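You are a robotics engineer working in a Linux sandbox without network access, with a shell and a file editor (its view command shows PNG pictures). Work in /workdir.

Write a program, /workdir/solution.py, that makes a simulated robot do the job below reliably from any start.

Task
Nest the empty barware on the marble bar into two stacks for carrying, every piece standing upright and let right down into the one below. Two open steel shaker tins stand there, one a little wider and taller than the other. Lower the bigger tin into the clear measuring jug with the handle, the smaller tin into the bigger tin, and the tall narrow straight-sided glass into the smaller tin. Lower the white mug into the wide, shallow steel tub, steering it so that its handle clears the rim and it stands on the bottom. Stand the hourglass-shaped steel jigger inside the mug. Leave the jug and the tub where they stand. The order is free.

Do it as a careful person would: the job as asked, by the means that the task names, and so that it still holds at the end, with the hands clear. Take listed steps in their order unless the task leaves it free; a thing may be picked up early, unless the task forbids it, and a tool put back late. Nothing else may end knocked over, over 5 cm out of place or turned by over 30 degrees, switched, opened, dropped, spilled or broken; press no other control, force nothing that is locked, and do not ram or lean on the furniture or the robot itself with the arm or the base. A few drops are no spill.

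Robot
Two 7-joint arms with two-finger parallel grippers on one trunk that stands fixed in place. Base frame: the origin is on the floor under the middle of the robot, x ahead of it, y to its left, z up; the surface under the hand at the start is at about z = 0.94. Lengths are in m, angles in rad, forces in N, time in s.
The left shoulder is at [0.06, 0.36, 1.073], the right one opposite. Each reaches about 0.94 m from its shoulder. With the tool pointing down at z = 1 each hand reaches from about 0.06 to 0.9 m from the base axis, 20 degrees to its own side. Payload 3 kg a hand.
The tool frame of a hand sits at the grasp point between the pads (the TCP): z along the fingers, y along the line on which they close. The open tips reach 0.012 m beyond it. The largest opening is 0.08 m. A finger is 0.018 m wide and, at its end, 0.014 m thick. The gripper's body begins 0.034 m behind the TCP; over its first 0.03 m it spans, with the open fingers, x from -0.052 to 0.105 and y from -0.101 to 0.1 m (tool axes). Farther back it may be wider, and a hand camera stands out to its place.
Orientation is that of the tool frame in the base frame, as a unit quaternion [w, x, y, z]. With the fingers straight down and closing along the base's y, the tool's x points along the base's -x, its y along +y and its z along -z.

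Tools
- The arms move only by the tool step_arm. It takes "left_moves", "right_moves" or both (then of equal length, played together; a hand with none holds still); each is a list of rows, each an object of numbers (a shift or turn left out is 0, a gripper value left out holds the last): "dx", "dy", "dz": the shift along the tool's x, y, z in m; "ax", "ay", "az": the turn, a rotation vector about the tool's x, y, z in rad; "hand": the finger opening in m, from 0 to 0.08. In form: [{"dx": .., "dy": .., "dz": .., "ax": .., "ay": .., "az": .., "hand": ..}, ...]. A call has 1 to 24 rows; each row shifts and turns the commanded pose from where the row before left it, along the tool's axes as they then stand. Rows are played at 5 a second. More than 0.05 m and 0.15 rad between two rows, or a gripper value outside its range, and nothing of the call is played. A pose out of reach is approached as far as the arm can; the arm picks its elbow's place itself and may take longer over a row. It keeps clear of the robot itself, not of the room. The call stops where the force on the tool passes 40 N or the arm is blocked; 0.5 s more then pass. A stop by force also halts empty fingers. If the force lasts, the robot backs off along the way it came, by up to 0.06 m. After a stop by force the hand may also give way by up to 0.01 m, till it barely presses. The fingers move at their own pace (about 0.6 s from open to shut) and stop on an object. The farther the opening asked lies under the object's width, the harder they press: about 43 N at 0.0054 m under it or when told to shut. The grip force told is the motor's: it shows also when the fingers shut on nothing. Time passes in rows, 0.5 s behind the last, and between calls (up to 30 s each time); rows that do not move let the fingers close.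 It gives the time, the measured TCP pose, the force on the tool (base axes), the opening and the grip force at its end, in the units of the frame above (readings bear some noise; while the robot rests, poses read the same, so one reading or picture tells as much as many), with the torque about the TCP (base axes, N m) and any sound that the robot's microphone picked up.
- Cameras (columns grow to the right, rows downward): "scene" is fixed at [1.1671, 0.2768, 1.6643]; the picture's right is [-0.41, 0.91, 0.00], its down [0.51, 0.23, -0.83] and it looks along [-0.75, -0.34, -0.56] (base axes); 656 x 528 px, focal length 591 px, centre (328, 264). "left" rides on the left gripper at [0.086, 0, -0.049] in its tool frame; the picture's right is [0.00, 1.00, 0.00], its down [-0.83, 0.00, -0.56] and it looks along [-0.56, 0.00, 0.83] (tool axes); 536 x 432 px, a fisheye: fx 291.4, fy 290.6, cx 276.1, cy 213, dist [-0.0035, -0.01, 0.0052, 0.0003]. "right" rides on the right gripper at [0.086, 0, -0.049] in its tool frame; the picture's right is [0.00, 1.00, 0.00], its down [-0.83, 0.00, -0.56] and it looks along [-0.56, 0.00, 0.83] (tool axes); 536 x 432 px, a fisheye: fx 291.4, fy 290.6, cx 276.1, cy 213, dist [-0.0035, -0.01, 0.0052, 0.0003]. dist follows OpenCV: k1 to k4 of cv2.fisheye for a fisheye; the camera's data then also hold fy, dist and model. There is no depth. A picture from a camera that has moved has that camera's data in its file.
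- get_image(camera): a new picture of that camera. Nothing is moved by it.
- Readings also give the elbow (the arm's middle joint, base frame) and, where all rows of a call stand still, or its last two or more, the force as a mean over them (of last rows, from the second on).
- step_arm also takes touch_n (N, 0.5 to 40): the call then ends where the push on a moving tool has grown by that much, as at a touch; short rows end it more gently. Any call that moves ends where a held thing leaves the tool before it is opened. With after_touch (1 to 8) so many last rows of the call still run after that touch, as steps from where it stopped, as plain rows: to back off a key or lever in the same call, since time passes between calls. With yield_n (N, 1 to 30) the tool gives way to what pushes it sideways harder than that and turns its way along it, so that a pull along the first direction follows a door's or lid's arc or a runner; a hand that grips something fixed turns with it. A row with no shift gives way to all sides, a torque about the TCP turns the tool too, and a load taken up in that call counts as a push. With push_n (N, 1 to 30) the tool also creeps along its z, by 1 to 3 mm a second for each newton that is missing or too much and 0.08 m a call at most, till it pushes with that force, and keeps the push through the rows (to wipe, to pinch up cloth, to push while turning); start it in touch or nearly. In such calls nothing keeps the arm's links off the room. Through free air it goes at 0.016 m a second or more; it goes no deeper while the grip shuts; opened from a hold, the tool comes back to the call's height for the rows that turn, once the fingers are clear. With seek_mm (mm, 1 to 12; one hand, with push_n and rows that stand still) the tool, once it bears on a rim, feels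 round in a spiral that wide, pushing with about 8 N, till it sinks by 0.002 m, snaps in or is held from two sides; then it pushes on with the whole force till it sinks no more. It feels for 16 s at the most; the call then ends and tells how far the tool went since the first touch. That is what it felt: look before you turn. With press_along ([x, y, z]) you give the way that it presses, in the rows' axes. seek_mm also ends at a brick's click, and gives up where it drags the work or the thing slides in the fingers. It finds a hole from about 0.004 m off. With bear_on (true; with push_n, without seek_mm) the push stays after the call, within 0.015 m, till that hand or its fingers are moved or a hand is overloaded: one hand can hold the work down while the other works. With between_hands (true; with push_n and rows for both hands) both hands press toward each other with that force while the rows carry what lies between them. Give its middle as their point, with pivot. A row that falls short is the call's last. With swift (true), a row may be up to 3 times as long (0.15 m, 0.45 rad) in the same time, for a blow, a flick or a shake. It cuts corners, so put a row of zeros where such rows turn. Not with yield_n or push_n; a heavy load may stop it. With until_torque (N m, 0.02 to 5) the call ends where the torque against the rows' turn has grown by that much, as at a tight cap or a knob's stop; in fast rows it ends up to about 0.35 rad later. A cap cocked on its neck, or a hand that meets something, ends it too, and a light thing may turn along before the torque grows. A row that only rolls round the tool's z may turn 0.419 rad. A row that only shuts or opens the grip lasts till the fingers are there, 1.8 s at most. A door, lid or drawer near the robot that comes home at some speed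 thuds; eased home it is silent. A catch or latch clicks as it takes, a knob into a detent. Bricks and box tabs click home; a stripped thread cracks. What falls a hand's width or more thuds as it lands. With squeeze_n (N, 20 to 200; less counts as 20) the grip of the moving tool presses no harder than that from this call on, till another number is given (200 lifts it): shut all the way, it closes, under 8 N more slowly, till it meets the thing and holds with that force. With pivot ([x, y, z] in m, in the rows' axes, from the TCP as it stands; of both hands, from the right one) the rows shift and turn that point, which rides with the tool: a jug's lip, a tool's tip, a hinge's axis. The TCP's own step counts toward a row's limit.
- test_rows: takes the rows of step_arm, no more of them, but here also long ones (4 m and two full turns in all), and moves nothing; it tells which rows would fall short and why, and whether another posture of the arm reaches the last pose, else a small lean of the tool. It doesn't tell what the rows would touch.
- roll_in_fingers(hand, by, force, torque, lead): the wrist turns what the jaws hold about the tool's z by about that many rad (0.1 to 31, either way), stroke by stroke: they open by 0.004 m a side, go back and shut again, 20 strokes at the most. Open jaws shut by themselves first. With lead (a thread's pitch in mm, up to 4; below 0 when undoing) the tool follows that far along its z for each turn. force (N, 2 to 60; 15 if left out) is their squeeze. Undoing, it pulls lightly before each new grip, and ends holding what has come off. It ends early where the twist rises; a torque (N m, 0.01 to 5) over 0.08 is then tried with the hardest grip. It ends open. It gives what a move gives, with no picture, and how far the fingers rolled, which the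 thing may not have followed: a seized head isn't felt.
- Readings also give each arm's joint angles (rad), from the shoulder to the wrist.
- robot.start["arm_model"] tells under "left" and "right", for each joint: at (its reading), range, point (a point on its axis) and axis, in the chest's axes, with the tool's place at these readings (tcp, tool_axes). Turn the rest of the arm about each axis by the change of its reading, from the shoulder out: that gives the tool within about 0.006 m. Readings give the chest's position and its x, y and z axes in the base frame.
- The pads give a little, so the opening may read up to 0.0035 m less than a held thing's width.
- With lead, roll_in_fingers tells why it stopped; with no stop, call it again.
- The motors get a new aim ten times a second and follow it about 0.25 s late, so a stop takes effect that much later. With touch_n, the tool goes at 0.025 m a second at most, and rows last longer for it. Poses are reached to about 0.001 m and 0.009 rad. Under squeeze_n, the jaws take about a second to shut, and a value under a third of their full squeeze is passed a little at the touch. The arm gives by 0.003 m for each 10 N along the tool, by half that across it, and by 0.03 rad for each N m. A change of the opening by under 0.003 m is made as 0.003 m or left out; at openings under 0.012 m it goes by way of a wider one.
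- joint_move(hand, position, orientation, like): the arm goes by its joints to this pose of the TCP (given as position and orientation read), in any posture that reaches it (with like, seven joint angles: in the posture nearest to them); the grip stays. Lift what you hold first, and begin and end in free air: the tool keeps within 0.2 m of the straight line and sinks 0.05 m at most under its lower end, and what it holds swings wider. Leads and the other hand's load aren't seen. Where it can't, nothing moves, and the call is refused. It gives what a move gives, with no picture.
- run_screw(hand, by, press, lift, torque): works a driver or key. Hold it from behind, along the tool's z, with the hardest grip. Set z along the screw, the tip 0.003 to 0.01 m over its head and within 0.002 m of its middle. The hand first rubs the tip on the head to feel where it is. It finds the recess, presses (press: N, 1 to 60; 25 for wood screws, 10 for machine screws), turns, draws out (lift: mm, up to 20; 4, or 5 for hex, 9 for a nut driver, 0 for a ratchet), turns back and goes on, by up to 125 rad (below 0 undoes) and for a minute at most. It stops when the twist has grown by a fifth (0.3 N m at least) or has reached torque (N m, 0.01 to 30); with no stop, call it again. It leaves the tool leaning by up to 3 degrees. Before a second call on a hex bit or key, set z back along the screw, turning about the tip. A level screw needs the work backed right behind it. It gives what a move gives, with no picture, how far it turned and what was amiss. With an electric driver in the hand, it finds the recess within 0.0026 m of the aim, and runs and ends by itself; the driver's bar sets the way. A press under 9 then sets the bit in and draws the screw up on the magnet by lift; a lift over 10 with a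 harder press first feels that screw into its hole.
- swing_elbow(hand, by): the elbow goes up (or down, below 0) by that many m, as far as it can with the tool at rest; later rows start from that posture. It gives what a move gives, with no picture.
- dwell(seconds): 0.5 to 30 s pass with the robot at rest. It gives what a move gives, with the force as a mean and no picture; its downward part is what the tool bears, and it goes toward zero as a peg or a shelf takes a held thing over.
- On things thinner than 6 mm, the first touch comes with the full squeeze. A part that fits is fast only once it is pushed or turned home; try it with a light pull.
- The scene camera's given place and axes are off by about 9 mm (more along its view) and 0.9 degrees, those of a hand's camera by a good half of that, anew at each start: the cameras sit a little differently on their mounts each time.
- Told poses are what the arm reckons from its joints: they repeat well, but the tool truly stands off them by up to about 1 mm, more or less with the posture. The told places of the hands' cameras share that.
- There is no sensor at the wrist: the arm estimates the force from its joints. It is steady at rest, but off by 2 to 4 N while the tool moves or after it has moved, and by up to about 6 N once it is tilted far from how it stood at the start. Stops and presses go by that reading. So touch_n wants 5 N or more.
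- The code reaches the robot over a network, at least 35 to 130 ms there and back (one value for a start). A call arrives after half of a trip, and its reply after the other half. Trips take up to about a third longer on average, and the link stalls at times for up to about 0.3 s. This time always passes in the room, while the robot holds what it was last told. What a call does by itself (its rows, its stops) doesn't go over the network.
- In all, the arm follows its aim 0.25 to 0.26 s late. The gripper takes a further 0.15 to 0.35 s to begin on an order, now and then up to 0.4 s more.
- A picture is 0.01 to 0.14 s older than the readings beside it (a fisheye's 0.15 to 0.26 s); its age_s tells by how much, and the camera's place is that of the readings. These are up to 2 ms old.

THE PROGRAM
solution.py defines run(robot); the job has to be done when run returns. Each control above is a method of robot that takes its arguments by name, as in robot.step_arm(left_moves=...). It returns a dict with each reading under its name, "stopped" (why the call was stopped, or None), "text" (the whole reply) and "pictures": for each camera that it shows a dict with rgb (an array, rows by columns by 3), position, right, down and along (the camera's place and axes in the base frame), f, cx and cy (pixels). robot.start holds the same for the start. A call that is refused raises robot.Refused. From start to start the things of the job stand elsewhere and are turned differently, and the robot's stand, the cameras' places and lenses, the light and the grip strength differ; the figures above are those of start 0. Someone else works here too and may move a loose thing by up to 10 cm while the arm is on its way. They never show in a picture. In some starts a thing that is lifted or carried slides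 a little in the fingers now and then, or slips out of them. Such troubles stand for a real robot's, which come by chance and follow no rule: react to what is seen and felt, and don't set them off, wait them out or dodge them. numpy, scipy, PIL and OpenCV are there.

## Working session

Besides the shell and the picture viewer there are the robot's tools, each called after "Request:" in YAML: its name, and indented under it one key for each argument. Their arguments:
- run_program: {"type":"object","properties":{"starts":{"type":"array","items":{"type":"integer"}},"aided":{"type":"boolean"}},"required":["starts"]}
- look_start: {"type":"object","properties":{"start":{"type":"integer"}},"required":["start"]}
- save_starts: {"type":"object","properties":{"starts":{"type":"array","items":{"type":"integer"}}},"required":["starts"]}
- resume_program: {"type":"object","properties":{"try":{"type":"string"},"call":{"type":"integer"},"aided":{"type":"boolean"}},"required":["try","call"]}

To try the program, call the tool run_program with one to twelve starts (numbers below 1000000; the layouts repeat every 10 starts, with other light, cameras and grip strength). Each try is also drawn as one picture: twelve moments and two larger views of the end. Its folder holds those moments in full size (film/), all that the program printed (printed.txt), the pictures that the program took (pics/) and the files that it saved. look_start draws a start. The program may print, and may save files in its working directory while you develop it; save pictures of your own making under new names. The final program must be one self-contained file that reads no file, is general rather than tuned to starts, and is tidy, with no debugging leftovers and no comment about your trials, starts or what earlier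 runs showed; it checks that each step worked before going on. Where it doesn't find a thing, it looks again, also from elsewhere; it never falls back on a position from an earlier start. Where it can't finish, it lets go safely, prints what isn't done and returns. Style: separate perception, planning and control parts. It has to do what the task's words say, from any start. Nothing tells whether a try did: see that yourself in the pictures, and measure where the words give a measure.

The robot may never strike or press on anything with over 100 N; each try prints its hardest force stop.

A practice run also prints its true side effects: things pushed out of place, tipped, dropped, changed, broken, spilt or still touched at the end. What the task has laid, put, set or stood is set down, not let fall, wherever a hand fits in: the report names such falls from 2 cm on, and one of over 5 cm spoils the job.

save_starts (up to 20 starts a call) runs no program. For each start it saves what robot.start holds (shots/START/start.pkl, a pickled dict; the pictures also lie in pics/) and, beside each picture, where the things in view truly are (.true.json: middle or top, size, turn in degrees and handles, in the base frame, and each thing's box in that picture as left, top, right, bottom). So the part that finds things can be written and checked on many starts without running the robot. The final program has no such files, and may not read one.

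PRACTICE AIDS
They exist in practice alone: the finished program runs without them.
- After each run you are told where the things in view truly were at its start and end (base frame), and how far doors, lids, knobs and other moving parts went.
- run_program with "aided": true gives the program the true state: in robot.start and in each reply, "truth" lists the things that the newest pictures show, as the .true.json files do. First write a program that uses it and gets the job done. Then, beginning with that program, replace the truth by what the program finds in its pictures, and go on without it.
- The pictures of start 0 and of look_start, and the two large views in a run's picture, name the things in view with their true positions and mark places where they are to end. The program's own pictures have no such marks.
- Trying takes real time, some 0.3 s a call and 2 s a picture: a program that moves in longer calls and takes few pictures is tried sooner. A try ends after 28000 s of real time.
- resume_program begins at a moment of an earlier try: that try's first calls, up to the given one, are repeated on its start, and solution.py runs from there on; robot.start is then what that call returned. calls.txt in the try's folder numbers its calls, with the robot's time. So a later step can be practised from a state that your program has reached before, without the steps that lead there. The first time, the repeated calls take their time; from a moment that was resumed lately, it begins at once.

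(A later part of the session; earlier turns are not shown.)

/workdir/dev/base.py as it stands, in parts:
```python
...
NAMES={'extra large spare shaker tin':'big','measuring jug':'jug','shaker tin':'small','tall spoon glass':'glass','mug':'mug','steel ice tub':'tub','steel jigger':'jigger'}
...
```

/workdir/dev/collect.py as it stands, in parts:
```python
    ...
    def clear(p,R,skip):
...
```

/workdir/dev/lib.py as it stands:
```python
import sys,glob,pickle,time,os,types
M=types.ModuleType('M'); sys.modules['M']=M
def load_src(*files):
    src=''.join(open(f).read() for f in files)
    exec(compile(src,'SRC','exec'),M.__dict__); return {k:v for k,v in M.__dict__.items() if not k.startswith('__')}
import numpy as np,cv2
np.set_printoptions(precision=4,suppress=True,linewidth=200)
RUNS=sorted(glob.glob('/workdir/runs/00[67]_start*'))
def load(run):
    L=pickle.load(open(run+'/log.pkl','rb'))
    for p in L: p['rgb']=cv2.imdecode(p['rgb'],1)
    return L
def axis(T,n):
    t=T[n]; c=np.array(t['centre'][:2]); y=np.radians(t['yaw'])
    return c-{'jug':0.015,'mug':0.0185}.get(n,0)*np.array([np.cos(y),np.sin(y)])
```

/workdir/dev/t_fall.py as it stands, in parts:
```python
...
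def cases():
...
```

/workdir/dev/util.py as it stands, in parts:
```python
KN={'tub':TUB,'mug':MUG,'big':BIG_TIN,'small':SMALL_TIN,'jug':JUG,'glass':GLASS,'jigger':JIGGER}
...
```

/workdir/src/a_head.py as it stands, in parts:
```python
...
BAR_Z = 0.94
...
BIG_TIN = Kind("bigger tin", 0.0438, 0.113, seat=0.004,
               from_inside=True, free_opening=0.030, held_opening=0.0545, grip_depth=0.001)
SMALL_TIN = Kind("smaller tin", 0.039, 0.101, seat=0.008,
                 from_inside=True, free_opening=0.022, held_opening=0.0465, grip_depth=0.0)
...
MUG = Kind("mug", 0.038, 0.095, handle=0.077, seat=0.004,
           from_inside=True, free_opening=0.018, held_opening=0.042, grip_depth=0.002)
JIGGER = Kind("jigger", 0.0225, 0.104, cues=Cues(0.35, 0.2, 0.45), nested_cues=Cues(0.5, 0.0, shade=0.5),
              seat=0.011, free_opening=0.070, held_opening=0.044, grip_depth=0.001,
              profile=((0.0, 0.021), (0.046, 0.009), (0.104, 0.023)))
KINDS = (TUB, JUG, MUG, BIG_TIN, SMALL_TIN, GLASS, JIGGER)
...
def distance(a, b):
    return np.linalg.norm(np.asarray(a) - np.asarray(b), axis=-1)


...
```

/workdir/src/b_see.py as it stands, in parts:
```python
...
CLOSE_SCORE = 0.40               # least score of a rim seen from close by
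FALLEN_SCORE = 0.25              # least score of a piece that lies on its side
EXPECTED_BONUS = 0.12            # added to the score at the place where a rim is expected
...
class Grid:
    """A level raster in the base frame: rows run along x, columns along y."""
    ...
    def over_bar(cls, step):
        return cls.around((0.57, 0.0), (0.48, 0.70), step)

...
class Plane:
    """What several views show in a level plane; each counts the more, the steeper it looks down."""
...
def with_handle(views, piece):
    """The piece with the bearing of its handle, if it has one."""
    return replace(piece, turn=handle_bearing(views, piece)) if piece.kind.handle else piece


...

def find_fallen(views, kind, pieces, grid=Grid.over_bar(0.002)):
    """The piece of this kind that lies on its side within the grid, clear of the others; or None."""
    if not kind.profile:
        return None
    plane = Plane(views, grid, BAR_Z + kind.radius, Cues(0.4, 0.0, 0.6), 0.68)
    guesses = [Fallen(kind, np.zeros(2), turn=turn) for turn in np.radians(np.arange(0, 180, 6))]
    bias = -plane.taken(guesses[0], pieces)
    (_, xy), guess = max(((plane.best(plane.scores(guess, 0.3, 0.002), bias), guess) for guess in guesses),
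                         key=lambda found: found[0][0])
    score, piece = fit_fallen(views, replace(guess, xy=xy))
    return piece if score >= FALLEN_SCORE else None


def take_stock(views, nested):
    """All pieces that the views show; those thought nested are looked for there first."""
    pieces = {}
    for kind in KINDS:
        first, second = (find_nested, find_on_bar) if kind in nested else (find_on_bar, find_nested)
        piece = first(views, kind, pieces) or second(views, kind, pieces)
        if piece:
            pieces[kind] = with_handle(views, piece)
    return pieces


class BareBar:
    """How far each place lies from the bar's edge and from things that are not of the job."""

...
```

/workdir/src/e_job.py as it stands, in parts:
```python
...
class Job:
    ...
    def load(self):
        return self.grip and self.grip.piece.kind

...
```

```bash
cd /workdir && cat src/e_job.py dev/wrap.py dev/topple.py dev/sum.sh
```

```text
# ---------------------------------------------------------------------------------------------
# The job
# ---------------------------------------------------------------------------------------------

HOVER = 0.035                    # of the grasp point over a rim, for the last look before a grip
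IN_PLACE = 0.008                 # how far a piece may be seen from where the plan has it
SEARCH_SPAN = 0.13               # how far round its last place a piece is looked for first
SURVEY_OFFSETS = (0.0, 0.04, -0.04)
MOST_ATTEMPTS = 7


class Job:
    """Nests the pieces one by one, checking each step and looking again after a setback."""

    def __init__(self, robot):
        self.arms = Arms(robot)
        self.reaches = {hand: Reach(robot.start["arm_model"][hand], robot.start["chest position"]) for hand in HANDS}
        self.mounts = dict.fromkeys(HANDS, np.zeros(6))
        self.pieces, self.planner, self.grip = {}, None, None
        self.at_work = set()
        self.surveys, self.attempts = 0, Counter()

    def work(self):
        self.survey()
        while kind := self.next_due():
            self.attempts[kind] += 1
            try:
                self.nest(kind)
            except Setback as setback:
                print(f"{kind.name}: {setback}; looking again")
                self.recover(kind)

    def next_due(self):
        """A loose piece whose holder is ready; one that has given trouble waits for the others."""
        due = [kind for kind, holder in HOLDER.items()
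               if kind in self.pieces and not self.pieces[kind].nested and self.attempts[kind] < MOST_ATTEMPTS
               and holder in self.pieces and self.pieces[holder].in_place]
        return min(due, key=lambda kind: self.attempts[kind] // 3, default=None)

    def undone(self):
        return [kind for kind in HOLDER if kind not in self.pieces or not self.pieces[kind].nested]

    # Looking

    def look(self, *hands):
        views = []
        for hand, picture in zip(hands, self.arms.pictures(hands)):
            pose = self.arms.pose(hand)
            bodies = finger_bodies(pose, self.arms.opening(hand))
            if self.grip:
                bodies.append(piece_body(self.load, pose.xy, pose.z - self.load.hang))
            views.append(View.of(hand, picture).remounted(self.mounts[hand]).without(*bodies))
        return views

    def survey(self):
        """Look over the whole bar, and again from other places while a piece is missing."""
        nested = set(HOLDER) - set(self.undone())
        self.clear_for(None)
        for _ in range(2):
            views = []
            for station in survey_stations(self.reaches, SURVEY_OFFSETS[self.surveys % len(SURVEY_OFFSETS)]):
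                self.arms.follow({hand: [pose] for hand, pose in station.items()})
                views += self.look(*HANDS)
            self.arms.follow({hand: [PARKED[hand]] for hand in HANDS})
            if not self.surveys:
                self.mounts = calibrate(views)
                views = [view.remounted(self.mounts[view.hand]) for view in views]
            self.surveys += 1
            self.pieces = take_stock(views, nested)
            self.planner = Planner(self.reaches, self.pieces, BareBar(views, self.pieces.values()))
            if len(self.pieces) == len(KINDS):
                break

    def confirm(self, hand, kind):
        """Check that the piece under the hand is where the plan has it; gives how far it is off."""
        known = self.pieces[kind]
        seen = find_near(self.look(hand), known, self.pieces, span=0.03, expected=0.006)
        if seen is None or distance(seen.xy, known.xy) > IN_PLACE:
            raise Setback(f"the {kind.name} is not seen where it was")
        self.pieces[kind] = seen
        return seen.xy - known.xy

    def inspect(self, hand, piece, span):
        """The piece as two new views show it near its supposed place; or None."""
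        views = []
        for pose in self.planner.lookouts(hand, piece.xy):
            self.travel(hand, pose)
            views += self.look(hand)
        seen = find_near(views, piece, self.pieces, span)
        return seen and with_handle(views, seen)

    # Moving

    @property
    def load(self):
        return self.grip and self.grip.piece.kind

    def clear_for(self, hand):
        """Park any other hand that is out over the bar."""
        for other in self.at_work - {hand}:
            here = self.arms.pose(other)
            self.arms.follow({other: self.planner.route(other, here, PARKED[other]) or [PARKED[other]]})
        self.at_work = {hand} - {None}

    def way_to(self, hand, goal):
        self.clear_for(hand)
        return self.planner.route(hand, self.arms.pose(hand), goal, self.load)

    def can_reach(self, hand, goal):
        path = self.way_to(hand, goal)
        return path is not None and self.arms.can_follow(hand, path)

    def travel(self, hand, goal):
        path = self.way_to(hand, goal)
        if path is None:
            raise Setback("the hand has no clear way")
        self.arms.follow({hand: path}, STEADY if self.grip else BRISK)

    # Handling

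    def nest(self, kind):
        """Bring a piece into its holder, or else nearer to that end."""
        if self.pick_up(kind):
            seat = next((pose for _, pose in self.planner.seats(self.grip)
                         if self.can_reach(self.grip.hand, pose)), None)
            if seat:
                return self.put_down(seat, nested=True)
        else:
            blocker = self.planner.in_the_way(kind)
            if not (blocker and self.pick_up(blocker)):
                raise Setback("neither hand can get at it")
        self.set_aside()

    def pick_up(self, kind):
        """Take hold of a piece; False if no grip on it can be reached."""
        grip = next((grip for grip in self.planner.grips(kind) if self.can_reach(grip.hand, grip.pose)), None)
        if grip is None:
            return False
        hand = grip.hand
        self.arms.set_fingers(hand, kind.free_opening)
        self.travel(hand, grip.pose.at(grip.piece.top + HOVER))
        pose = grip.pose._replace(xy=grip.pose.xy + self.confirm(hand, kind))
        if self.arms.lower(hand, pose) > pose.z + 0.003:
            raise Setback("the hand met something on its way down")
        self.arms.set_fingers(hand, FULL_OPENING if kind.from_inside else 0.0)
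        self.grip = Grip(hand, pose, self.pieces[kind])
        self.check_hold()
        return True

    def check_hold(self):
        if not self.arms.holds(self.grip.hand, self.load):
            raise Setback(f"the {self.load.name} is not in the fingers")

    def let_go(self):
        self.arms.set_fingers(self.grip.hand, self.load.free_opening)
        self.grip = None

    def put_down(self, pose, nested):
        """Carry the load to this pose, lower it till it bears, let go and see that it stands."""
        hand, kind = self.grip.hand, self.load
        landed = self.grip.landing(pose, nested)
        brim = max((piece.top for piece in self.planner.around(landed)), default=BAR_Z + JUG.height)
        self.travel(hand, pose.at(brim + kind.hang + LEAST_HEADROOM))
        self.check_hold()
        if nested:
            pose = pose._replace(xy=pose.xy + self.confirm(hand, AIM[kind]))
        reached = self.arms.lower(hand, pose.at(self.planner.floor(pose, landed) or pose.z))
        self.check_hold()
        if reached > pose.z + kind.grip_depth + FINGER_TIP:
            raise Setback(f"the {kind.name} bore on something before it was down")
        landed = self.pieces[kind] = self.grip.landing(pose, nested)
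        self.let_go()
        seen = self.inspect(hand, landed, span=0.015)
        if seen is None:
            raise Setback(f"the {kind.name} is not seen standing where it was let go")
        self.pieces[kind] = seen

    def set_aside(self):
        """Stand the load on a free spot of the bar."""
        for pose in self.planner.free_spots(self.grip):
            if self.can_reach(self.grip.hand, pose):
                return self.put_down(pose, nested=False)
        raise Setback(f"there is no room to put the {self.load.name} down")

    def recover(self, kind):
        """Empty the hand, then find out anew where the pieces stand."""
        suspect = self.pieces[kind]
        if self.grip and self.arms.holds(self.grip.hand, self.load):
            suspect = self.pieces[AIM[kind]]
            self.set_aside()
        elif self.grip:
            suspect = self.grip.landing(self.arms.pose(self.grip.hand), nested=False)
            self.let_go()
        seen = self.inspect(self.planner.nearer_hand(suspect.xy), suspect, SEARCH_SPAN)
        if seen and not seen.nested and self.attempts[kind] % 3:
            self.pieces[seen.kind] = seen
        else:
            self.survey()

    def withdraw(self):
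        """Lower what is still held till it bears, let go and take the hands away."""
        if self.grip:
            self.arms.lower(self.grip.hand, self.arms.pose(self.grip.hand).at(self.grip.pose.z))
            self.let_go()
        self.clear_for(None)


def run(robot):
    job = Job(robot)
    for stage in (job.work, job.withdraw):
        try:
            stage()
        except Setback as setback:
            print(f"Cannot go on: {setback}")
    for kind in job.undone():
        print(f"Not done: the {kind.name} is not in the {HOLDER[kind].name}.")
    if not job.undone():
        print("Both stacks are nested.")


# ---- development wrapper -------------------------------------------------------------------
import sys, pickle, time, traceback
sys.path.insert(0,'/workdir/dev')
from base import NAMES
_KN={'big':BIG_TIN,'small':SMALL_TIN,'glass':GLASS,'mug':MUG,'jigger':JIGGER,'jug':JUG,'tub':TUB}; _NK={v:k for k,v in _KN.items()}
_run=run; _T={}; _L=[]; _F=None; _J=[]
def _log(*a): print(*a,file=_F,flush=True)
def _axis(n):
    t=_T[n]; return np.array(t['centre'][:2])-{'jug':0.015,'mug':0.0185}.get(n,0)*heading(np.radians(t['yaw']))
class _Proxy:
    def __init__(s,r): s._r=r; s.start=r.start; s.Refused=r.Refused; s.st=dict(r.start); s.low=9
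    def __getattr__(s,name):
        f=getattr(s._r,name)
        def g(**kw):
            o=f(**kw); s.st.update(o); tr=o.pop('truth',None) or []
            if isinstance(tr,dict): tr=tr.get('things',[])
            for t in tr:
                if t['name'] in NAMES: _T[NAMES[t['name']]]=t
            who='/'.join(fr.name for fr in traceback.extract_stack()[-9:-2] if fr.name in Job.__dict__ or fr.name in('lower','set_fingers'))
            if name=='get_image':
                c=kw['camera']; p=dict(o['pictures'][c]); p['rgb']=cv2.imencode('.png',p['rgb'])[1]; J=_J[0]
                p.update(cam=c,tag=who,truth=dict(_T),w=s.st[c+'_width'],held=J.load and _NK[J.load]); p['tcp'],p['R']=J.arms.frame(c); _L.append(p)
            elif name=='test_rows':
                if 'every row is in reach' not in o['text']: _log('   test',list(kw),o['text'][:260].replace('\n',' '))
            elif name=='step_arm':
                hs=[h for h in HANDS if h+'_moves' in kw]; s.low=min([s.low]+[o[h+'_elbow'][2] for h in hs])
                if len(hs)==1 or o['stopped']:
                    h=hs[0]; J=_J[0]; extra=''
                    if J.load and _T:
                        n=_NK[J.load]; extra='held %s off %s dz %.1f tilt %s'%(n,np.round((_axis(n)-o[h+'_position'][:2])*1000,1),1000*(_T[n]['centre'][2]-J.load.height/2+J.load.hang-o[h+'_position'][2]),_T[n]['tilt'])
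                    _log('%6.1f'%o['time_s'],h[0],who,len(kw[h+'_moves']),o[h+'_position'],'w',o[h+'_width'],'F',o[h+'_ft_force'],'elb %.2f'%o[h+'_elbow'][2],extra,(o['stopped'] or '')[:110])
            return o
        return g
_best=Plane.best
def _b(self,scores,bias):
    sc,xy=_best(self,scores,bias); d=distance(self.grid.xy(),xy)
    Plane.last=(float(scores[d<0.002].max()),float((scores+bias)[d>0.008].max()),xy); return sc,xy
Plane.best=_b
_fn=find_near; _fb=find_on_bar; _wh=with_handle
def _rep(tag,k,nv,res):
    a,b,xy=Plane.last; n=_NK[k]
    _log('   SEE',tag,n,'views',nv,'pic',len(_L)-1,'score %.2f/%.2f'%(a,b),np.round(xy,4),'ok' if res else 'NONE','err %.1f'%(1000*distance(xy,_axis(n))) if n in _T else '')
def find_near(views,piece,pieces,span,**kw):
    r=_fn(views,piece,pieces,span,**kw); _rep('near%.3f%s%s'%(span,'N'*piece.nested,'L'*bool(_J[0].grip)),piece.kind,len(views),r); return r
def find_on_bar(views,kind,pieces):
    r=_fb(views,kind,pieces); _rep('bar',kind,len(views),r); return r
def with_handle(views,piece):
    r=_wh(views,piece); n=_NK[piece.kind]
    if piece.kind.handle: _log('   HANDLE',n,round(np.degrees(r.turn)),'true',_T[n]['yaw']%360 if n in _T else '')
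    return r
_init=Job.__init__
def _i(self,robot): _J.append(self); _init(self,robot)
Job.__init__=_i
_rec=Job.recover
def _r(self,*a): _log('RECOVER',sys.exc_info()[1]); return _rec(self,*a)
Job.recover=_r
_pd=Job.put_down
def _p(self,pose,nested):
    g=self.grip; _log('PUT',_NK[self.load],g.hand,'lean %.0f yaw %.0f -> %.0f'%tuple(np.degrees([g.pose.lean,g.pose.yaw,pose.yaw])),nested); return _pd(self,pose,nested)
Job.put_down=_p
def run(robot):
    global _F
    _F=open('trace.txt','w'); P=_Proxy(robot); t=time.time()
    try: _run(P)
    finally:
        _log('END real %.0f sim %.0f lowest elbow %.3f'%(time.time()-t,P.st['time_s'],P.low))
        pickle.dump(_L,open('log.pkl','wb')); pickle.dump(_J[0].mounts,open('cal.pkl','wb'))

def _topple(self,kind,rng):
    self.pick_up(kind); g=self.grip; h=g.hand; A=self.arms; n=_NK[kind]; tilt=np.radians(38)
    for _ in range(400):
        xy=g.pose.xy+rng.uniform(-0.13,0.13,2); d=rng.uniform(-np.pi,np.pi); mid=xy+0.02*heading(d)
        if min(distance(mid,_axis(m))-_KN[m].extent for m in _KN if m!=n)<0.13 or not(0.27<mid[0]<0.76 and -0.25<mid[1]<0.42): continue
        sg=rng.choice([-1,1]); yaw=(d+(np.pi if sg>0 else 0)+np.pi)%(2*np.pi)-np.pi
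        p=Pose(xy,BAR_Z+kind.hang*np.cos(tilt)+kind.radius*np.sin(tilt)+0.002,yaw,g.pose.lean+sg*tilt); up=Pose(xy-kind.hang*np.sin(tilt)*heading(d),g.pose.z+0.008,yaw,g.pose.lean)
        if abs(yaw)>2.8 or (p.position-0.3*p.axes[:,2])[0]>0.76 or not 0.24<self.reaches[h].stretch(p)<0.7 or self.reaches[h].stretch(up)<0.22: continue
        if min(gap(q,(PALM,CAMERA,OPEN_FINGERS),self.planner.besides(kind)) for q in (p,up))<0.03 or min(distance(up.xy,_axis(m))-_KN[m].extent for m in _KN if m!=n)<0.09: continue
        path=self.way_to(h,up)
        if path and A.can_follow(h,path+[p]): break
    A.follow({h:path+[p]},STEADY); A.set_fingers(h,0.08); self.grip=None
    A.follow({h:[p.at(p.z+0.07),up._replace(z=1.19)]}); del self.pieces[kind]; self.look(h)
    _log('TOPPLED',n,round(np.degrees(d)),_T[n])
def _work(self):
    rng=np.random.default_rng(int(os.getcwd().split('start')[-1]))
    self.survey()
    for k in (BIG_TIN,SMALL_TIN,MUG,JIGGER,GLASS):
        for _ in range(2):
            try: self.nest(k) if k.from_inside else _topple(self,k,rng); break
            except Setback as e:
                _log('SETBACK',e)
                if 'not seen' in str(e): self.recover(k)
                else:
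                    if self.grip: self.let_go()
                    break
    self.clear_for(None)
    for station in survey_stations(self.reaches,0.0):
        self.arms.follow({hand:[pose] for hand,pose in station.items()}); self.look(*HANDS)
    self.arms.follow({hand:[PARKED[hand]] for hand in HANDS})
    for n in ('jigger','glass'):
        xy=_axis(n); h=self.planner.nearer_hand(xy)
        for pose in self.planner.lookouts(h,xy+0.07*heading(self.reaches[h].facing(xy))): self.travel(h,pose.at(1.15)); self.look(h)
import os
Job.work=_work
for r in "$@"; do echo $r $(grep END $r/trace.txt | cut -d' ' -f4-) $(grep PUT $r/trace.txt | grep -vE 'lean 0 .*True' | tr '\n' ';' | sed 's/PUT //g; s/ True//g; s/lean //g'); grep -E 'RECOV|NONE|near0.130' $r/trace.txt | cut -c1-160;  grep -E 'held.*(tilt ([3-9]|[0-9][0-9])|dz -?([3-9]|[0-9][0-9]+)\.)' $r/trace.txt | sed 's/\].*held/] held/' | cut -c1-160; done
```

View /workdir/start0/pics/000_scene.png

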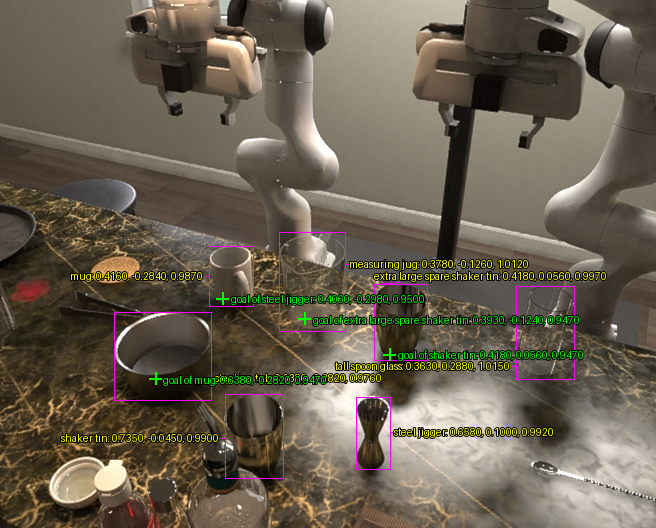

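```bash
cd /workdir && cat dev/t_fall.py dev/base.py dev/t_bare.py; ls runs/010_start39 runs/011_start42; cat runs/010_start39/printed.txt runs/011_start42/printed.txt
```

```text
from lib import *
import re
globals().update(load_src('../src/a_head.py','../src/b_see.py','util.py'))
def cases():
    for run in ['/workdir/runs/009_start39','/workdir/runs/011_start42']+sorted(glob.glob('/workdir/runs/013_*')):
        L=load(run); E=pickle.load(open(run+'/cal.pkl','rb'))
        if len(L)<45: continue
        B=L[-22:-4] if '013' in run else [p for p in L if 'recover/survey' in p['tag']][:18]
        D=dict(re.findall(r'TOPPLED (\w+) (-?\d+)',open(run+'/trace.txt').read()))
        for n,C in (('jigger',L[-4:-2]),('glass',L[-2:])):
            T=B[-1]['truth']
            if T[n]['tilt']>50: yield run[-2:],n,T,[mkview(p,E) for p in B],[mkview(p,E) for p in C] if '013' in run else [],D.get(n)
if __name__=='__main__':
  out={}
  for name,n,T,V,C,d in cases():
    t0=time.time(); k=KN[n]; g=Grid.over_bar(0.002); plane=at_height(g.xy(),BAR_Z+k.radius); ev=np.zeros((3,*g.shape),np.complex64); W=np.zeros(g.shape,np.float32)
    for v in V:
        lo,hi=g.index(v.position[:2]-0.35),g.index(v.position[:2]+0.35)+1; part=np.s_[lo[0]:hi[0],lo[1]:hi[1]]
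        col,seen=v.sample(plane[part]); w=cv2.erode(seen,np.ones((7,7),np.uint8))*np.clip((v.steepness(plane[part])-0.72)/0.22,0,1).astype(np.float32)
        ev[(...,*part)]+=w*rim_evidence(col,Cues(1,0,1),0.8); W[part]+=w
    off=Grid.around((0,0),k.height/2+0.02,g.step).xy()@[1,1j]; S=[]; turns=np.radians(np.arange(0,180,6))
    for turn in turns:
        b=Fallen(k,np.zeros(2),turn=turn).beyond(off); nm=slope(b); nm/=np.abs(nm)+1e-12; band=np.exp(-.5*((b-0.001)/0.002)**2); band/=band.sum(); den=correlate(W,band)+0.3
        S.append([correlate(ev[0],band*nm**2)/den,correlate(ev[2],band*nm)/den])
    S=np.array(S); dist=distance(g.xy(),T[n]['centre'][:2]); free=np.all([distance(g.xy(),axis(T,m))>KN[m].radius+0.03 for m in KN if m!=n],axis=0); r=[]
    for a in (1,0.5,0.25,0):
        s=a*S[:,0]+(1-a)*S[:,1]; m=s.max(0); r.append('%.2f/%.2f/%.2f'%(m[dist<0.012].max(),m[(dist>0.08)&(dist<0.3)&free].max(),m[(dist>0.08)&free].max()))
        if a==0.25: i=np.unravel_index((s*(dist<0.08)).argmax(),s.shape); out[name,n]=(g.xy(i[1:]),turns[i[0]]); r.append('(%.0fmm %.0f %s)'%(1000*dist[i[1:]],np.degrees(turns[i[0]]),d))
    print(name,n,*r,'%.0fs'%(time.time()-t0))
  pickle.dump(out,open('coarse.pkl','wb'))
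import numpy as np, pickle, os, sys, time
from scipy.spatial.transform import Rotation as Rot

def quatR(q): return Rot.from_quat([q[1],q[2],q[3],q[0]]).as_matrix()
def down(yaw=0.,tilt=0.):
    return Rot.from_euler('z',yaw).as_matrix()@Rot.from_euler('y',tilt).as_matrix()@np.diag([-1.,1,-1])
NAMES={'extra large spare shaker tin':'big','measuring jug':'jug','shaker tin':'small','tall spoon glass':'glass','mug':'mug','steel ice tub':'tub','steel jigger':'jigger'}
class R:
    def __init__(s,robot):
        s.r=robot; s.st=dict(robot.start); s.log=[]; s.T={}; s.note(robot.start)
    def note(s,o):
        s.st.update({k:v for k,v in o.items() if k!='pictures'})
        tr=o.get('truth')
        if tr:
            if isinstance(tr,dict): tr=tr.get('things',[])
            for t in tr:
                if t['name'] in NAMES: s.T[NAMES[t['name']]]=t
        return o
    def axis(s,n):
        t=s.T[n]; c=np.array(t['centre'][:2]); y=np.radians(t['yaw'])
        return c-{'jug':0.015,'mug':0.0185}.get(n,0)*np.array([np.cos(y),np.sin(y)])
    def pose(s,h): return np.array(s.st[h+'_position']),quatR(s.st[h+'_orientation'])
    def rows(s,h,p,Rm,step=0.045,hand=None):
        p0,R0=s.pose(h); p=np.array(p,float)
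        rv=Rot.from_matrix(R0.T@Rm).as_rotvec()
        n=max(1,int(np.ceil(max(np.linalg.norm(p-p0)/step,np.linalg.norm(rv)/0.14))))
        out=[]
        for i in range(n):
            Ri=R0@Rot.from_rotvec(rv*i/n).as_matrix(); d=Ri.T@(p-p0)/n
            r=dict(zip(('dx','dy','dz','ax','ay','az'),map(float,[*d,*(rv/n)])))
            if hand is not None: r['hand']=hand
            out.append(r)
        return out
    def go(s,h,p,Rm=None,step=0.045,hand=None,**kw):
        if Rm is None: Rm=s.pose(h)[1]
        rows=s.rows(h,p,Rm,step,hand)
        for i in range(0,len(rows),24):
            o=s.note(s.r.step_arm(**{h+'_moves':rows[i:i+24]},**kw))
            if o['stopped']: print('STOP',o['stopped']); break
        pp,RR=s.pose(h)
        print('go',h,np.round(p,4),'err',np.round(pp-p,4),'rot',round(Rot.from_matrix(RR.T@Rm).magnitude(),4),'F',o[h+'_ft_force'],'T',o[h+'_ft_torque'],'w',o[h+'_width'],o[h+'_grip_force'],'t',o['time_s'])
        return o
    def grip(s,h,w,n=5,**kw):
        o=s.note(s.r.step_arm(**{h+'_moves':[{'hand':w}]+[{}]*n},**kw))
        print('grip',h,w,'F',o[h+'_ft_force'],'T',o[h+'_ft_torque'],'w',o[h+'_width'],o[h+'_grip_force'],'t',o['time_s'],o['stopped'])
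        return o
    def pic(s,c,tag=''):
        o=s.note(s.r.get_image(camera=c)); p=dict(o['pictures'][c]); p['cam']=c; p['tag']=tag
        if c!='scene': p['tcp'],p['R']=s.pose(c); p['w']=s.st[c+'_width']
        p['truth']=dict(s.T); s.log.append(p); return o
    def save(s): pickle.dump(s.log,open('log.pkl','wb'))
from t_glob import *
rows=[]
for run in RUNS[0],RUNS[2],RUNS[3],RUNS[8]:
    L=load(run); E=pickle.load(open(run+'/cal.pkl','rb')); S=[p for p in L if p['tag']=='survey']
    V=[mkview(p,E) for p in S]; g=Grid.between((0.1,-0.68),(1.05,0.68),0.003); P=g.points(BAR_Z)
    pats=[];cols=[]
    for v in V:
        c,seen=v.sample(P); d=P-v.position; w=cv2.erode(seen,np.ones((7,7),np.uint8))*(-d[...,2]/np.linalg.norm(d,axis=2)>0.55)
        sh=np.log(c.mean(2)+8); p=blur(sh,1.0)-blur(sh,3.0); p=p/np.sqrt(blur(p*p,3.0)+1e-5)
        pats.append(p*w); cols.append(np.where(w[...,None]>0,c,np.nan))
    ag=np.sort([blur(a*b,4.0) for (a,u),(b,v) in combinations(zip(pats,V),2) if distance(u.position,v.position)<0.36],axis=0)
    med=np.nan_to_num(np.nanmedian(cols,axis=0)); lg=np.log(blur(med,3)+8); ch=lg-lg.mean(2,keepdims=True)
    flat=ag[-1]>0.55; dc=distance(ch,np.median(ch[flat],axis=0))
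    G=lambda x:np.repeat(np.clip(x*255,0,255)[...,None],3,2)
    rows.append(np.hstack([np.clip(med*1.5,0,255),G(ag[-1]),np.clip(med*1.5,0,255)*(flat&(dc<0.25))[...,None]]))
cv2.imwrite('../v/r.png',np.vstack(rows)[...,::-1].astype(np.uint8))
runs/010_start39:
calls.txt
film
film.png
pics
printed.txt
solution.py

runs/011_start42:
cal.pkl
calls.txt
film
film.png
log.pkl
pics
printed.txt
solution.py
trace.txt
182.2 [0.7886, 0.0202, 1.0427] 0.0439 36.2 [0.786, 0.019, 0.992] 0 [0.94, 1.044]
183.0 [0.7888, 0.02, 1.0577] 0.0439 36.2 [0.786, 0.019, 1.007] 0 [0.955, 1.059]
183.7 [0.7884, 0.0203, 1.0734] 0.0439 36.3 [0.786, 0.019, 1.023] 0 [0.971, 1.075]
184.5 [0.7886, 0.0204, 1.0869] 0.0439 35.9 [0.786, 0.019, 1.036] 0 [0.984, 1.089]
185.4 [0.7883, 0.0201, 1.1032] 0.0439 35.6 [0.786, 0.019, 1.053] 0 [1.0, 1.105]
186.2 [0.7889, 0.0204, 1.118] 0.0438 34.8 [0.786, 0.022, 1.068] 4 [1.014, 1.122]
186.9 [0.7887, 0.0198, 1.133] 0.0438 35.1 [0.785, 0.021, 1.083] 4 [1.029, 1.137]
187.7 [0.788, 0.0208, 1.1468] 0.0451 0.1 [0.785, 0.021, 1.085] 2 [1.031, 1.138]
188.3 [0.7886, 0.0185, 1.1509] 0.0064 0.0 [0.741, 0.135, 0.977] 85 [0.94, 1.013]
stopped in row 1 (right hand): the held thing left the tool; the commanded pose is now the measured one
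tall glass: stopped in row 6 (left hand): the held thing left the tool; the commanded pose is now the measured one; looking again
Not done: the tall glass is not in the smaller tin.
```

```bash
cd /workdir && cat dev/lib.py dev/util.py | head -60; python3 - <<'E'
import re
p='src/b_see.py'; s=open(p).read()
s=s.replace("FALLEN_SCORE = 0.25 ","FALLEN_SCORE = 0.62 ")
s=s.replace("""        if piece:
            pieces[kind] = with_handle(views, piece)
    return pieces
""","""        if piece:
            pieces[kind] = with_handle(views, piece)
    for kind in KINDS:
        if kind.profile and kind not in pieces and (piece := find_fallen(views, kind, pieces)):
            pieces[kind] = piece
    return pieces
""")
s=s.replace('''def find_fallen(views, kind, pieces, grid=Grid.over_bar(0.002)):
    """The piece of this kind that lies on its side within the grid, clear of the others; or None."""
    if not kind.profile:
        return None
    plane = Plane(views, grid, BAR_Z''','''def find_fallen(views, kind, pieces):
    """The piece of this kind that lies on its side anywhere on the bar, clear of the others; or None."""
    plane = Plane(views, Grid.over_bar(0.002), BAR_Z''')
open(p,'w').write(s)
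E
cat > dev/t_stock.py <<'E'
from t_fall import *
seen=set(); out={}; ims=[]
_best=Plane.best
def _b(self,s,b):
    r=_best(self,s,b); Plane.last=r[0]; return r
Plane.best=_b
import t_fall
G=take_stock.__globals__; _fb=G['find_on_bar']; SC={}
def fb(v,k,p):
    r=_fb(v,k,p); SC[k]=Plane.last; return r
G['find_on_bar']=fb
for name,n,T,V,C,d in cases():
    if name in seen: continue
    seen.add(name); t=time.time(); SC.clear()
    P=take_stock(V,{BIG_TIN,SMALL_TIN,MUG}|({JIGGER} if name=='42' else set())); B=BareBar(V,P.values())
    print(name,'%.0fs'%(time.time()-t),*['%s:%s%s'%(m,'-' if k not in P else ('F' if isinstance(P[k],Fallen) else 'N' if P[k].nested else 'S')+'%.1f'%(1000*distance(P[k].xy,axis(T,m))),'(%.2f)'%SC[k] if k in SC else '') for m,k in KN.items()],flush=True)
    out[name]=({m:(isinstance(P[k],Fallen),P[k].xy,P[k].nested,P[k].turn) for m,k in KN.items() if k in P},B.clearance)
    ims.append(np.clip(B.clearance*1500,0,200)+55*(B.clearance>0))
pickle.dump(out,open('stock.pkl','wb'))
ims+= [0*ims[0]]*(-len(ims)%4)
cv2.imwrite('../v/r.png',np.vstack([np.hstack(ims[i:i+4]) for i in range(0,len(ims),4)]).astype(np.uint8))
E
cd dev && timeout 560 python3 t_stock.py
```

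```text
import sys,glob,pickle,time,os,types
M=types.ModuleType('M'); sys.modules['M']=M
def load_src(*files):
    src=''.join(open(f).read() for f in files)
    exec(compile(src,'SRC','exec'),M.__dict__); return {k:v for k,v in M.__dict__.items() if not k.startswith('__')}
import numpy as np,cv2
np.set_printoptions(precision=4,suppress=True,linewidth=200)
RUNS=sorted(glob.glob('/workdir/runs/00[67]_start*'))
def load(run):
    L=pickle.load(open(run+'/log.pkl','rb'))
    for p in L: p['rgb']=cv2.imdecode(p['rgb'],1)
    return L
def axis(T,n):
    t=T[n]; c=np.array(t['centre'][:2]); y=np.radians(t['yaw'])
    return c-{'jug':0.015,'mug':0.0185}.get(n,0)*np.array([np.cos(y),np.sin(y)])
KN={'tub':TUB,'mug':MUG,'big':BIG_TIN,'small':SMALL_TIN,'jug':JUG,'glass':GLASS,'jigger':JIGGER}
def pose_of(p,R):
    yaw=bearing([R[1,1],-R[0,1]]); return Pose(p[:2],p[2],yaw,float(np.arctan2(R[:2,2]@heading(yaw),-R[2,2])))
def mkview(p,E,held=None):
    po=pose_of(p['tcp'],p['R']); b=finger_bodies(po,p['w'])
    if held: b.append(piece_body(held,po.xy,po.z-held.hang))
    return View.of(p['cam'],p).remounted(E[p['cam']]).without(*b)
39 23s tub:S1.7(0.60) mug:N3.5 big:N1.5 small:N1.6 jug:S1.6(0.55) glass:S1.6(0.61) jigger:F2.2(0.21)
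42 21s tub:S0.7(0.71) mug:N1.9 big:N0.5 small:N0.7 jug:S0.1(0.51) glass:F1.0(0.22) jigger:N1.0
60 13s tub:S1.0(0.72) mug:N2.5 big:N1.5 small:N1.6 jug:S1.5(0.50) glass:S2.2(0.55) jigger:S474.6(0.31)
61 33s tub:S2.1(0.70) mug:N3.1 big:N1.6 small:N1.9 jug:S1.6(0.63) glass:F0.8(0.24) jigger:F1.0(0.26)
62 31s tub:S0.9(0.69) mug:N1.5 big:N1.1 small:N1.3 jug:S1.5(0.45) glass:F0.7(0.20) jigger:F1.4(0.24)
63 25s tub:S1.9(0.65) mug:N2.4 big:N1.1 small:N1.6 jug:S1.3(0.62) glass:F1.6(0.21) jigger:F2.6(0.20)
64 19s tub:S1.0(0.74) mug:N0.8 big:N0.2 small:N1.0 jug:S0.8(0.67) glass:F0.9(0.23) jigger:S305.5(0.29)
65 25s tub:S1.7(0.68) mug:N0.5 big:N0.6 small:N0.4 jug:S0.6(0.54) glass:F0.6(0.26) jigger:F1.2(0.23)
66 18s tub:S0.6(0.68) mug:N2.1 big:N0.7 small:N0.6 jug:S0.2(0.48) glass:F0.4(0.22) jigger:S343.6(0.30)
68 27s tub:S0.2(0.67) mug:N1.8 big:N0.6 small:N1.0 jug:S1.3(0.45) glass:F1.5(0.21) jigger:F2.4(0.23)
69 27s tub:S1.9(0.61) mug:N1.8 big:N1.1 small:N1.4 jug:S1.5(0.54) glass:F1.1(0.20) jigger:F1.3(0.25)
```

View /workdir/v/r.png

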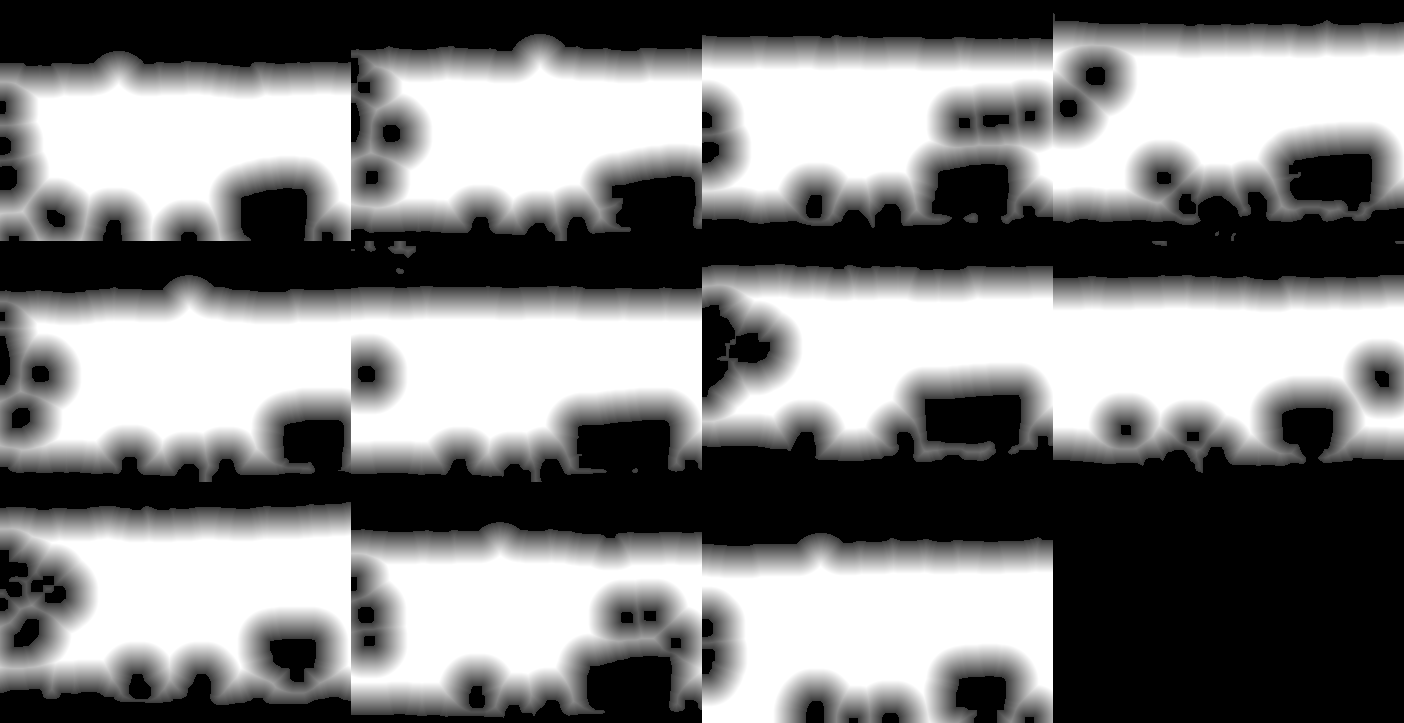

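```bash
cd /workdir && for k in jigger glass; do grep -h "SEE bar $k" runs/*/trace.txt | grep ok | sed 's/.*score //; s/ .*//' | sort | head -8 | tr '\n' ' '; echo; done; for k in jug big small mug tub; do grep -h "SEE bar $k" runs/*/trace.txt | grep ok | sed 's/.*score //; s/ .*//' | sort | head -4 | tr '\n' ' '; echo $k; done; python3 - <<'E'
import json,glob
import sys; sys.path.insert(0,'dev')
from base import NAMES
for s in range(10):
    T={}
    for f in glob.glob(f'shots/{s}/**/*.true.json',recursive=True):
        j=json.load(open(f)); j=j['things'] if isinstance(j,dict) else j
        for t in j: T[t['name']]=t
    print(s,'maxx %.2f'%max(t['centre'][0] for n,t in T.items() if n in NAMES),[(n[:12],*[round(c,2) for c in t['centre']]) for n,t in T.items() if n not in NAMES and 'centre' in t and t['centre'][2]>0.955 and abs(t['centre'][1])<0.7])
E
```

```text
0.45/0.24 0.46/0.19 0.48/0.23 0.48/0.24 0.48/0.24 0.49/0.26 0.50/0.25 0.51/0.23 
0.38/0.20 0.43/0.20 0.45/0.21 0.45/0.25 0.45/0.26 0.46/0.21 0.46/0.23 0.47/0.20 
0.45/0.17 0.45/0.23 0.45/0.23 0.46/0.16 jug
0.45/0.21 0.49/0.17 0.50/0.18 0.53/0.22 big
0.57/0.21 0.57/0.23 0.60/0.22 0.62/0.20 small
0.62/0.37 0.62/0.42 0.63/0.36 0.67/0.35 mug
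0.59/0.28 0.60/0.28 0.62/0.29 0.62/0.32 tub
0 maxx 0.73 []
1 maxx 0.63 [('steel pourer', 0.88, 0.1, 1.26)]
2 maxx 0.66 [('steel pourer', 0.98, 0.2, 1.26)]
3 maxx 0.78 []
4 maxx 0.69 [('steel pourer', 0.88, 0.1, 1.26), ('steel screw ', 0.87, 0.01, 1.1)]
5 maxx 0.68 []
6 maxx 0.64 [('steel pourer', 0.88, 0.1, 1.26), ('steel screw ', 0.87, 0.01, 1.1), ('white flip l', 0.88, -0.05, 1.12)]
7 maxx 0.78 []
8 maxx 0.79 []
9 maxx 0.84 []
```

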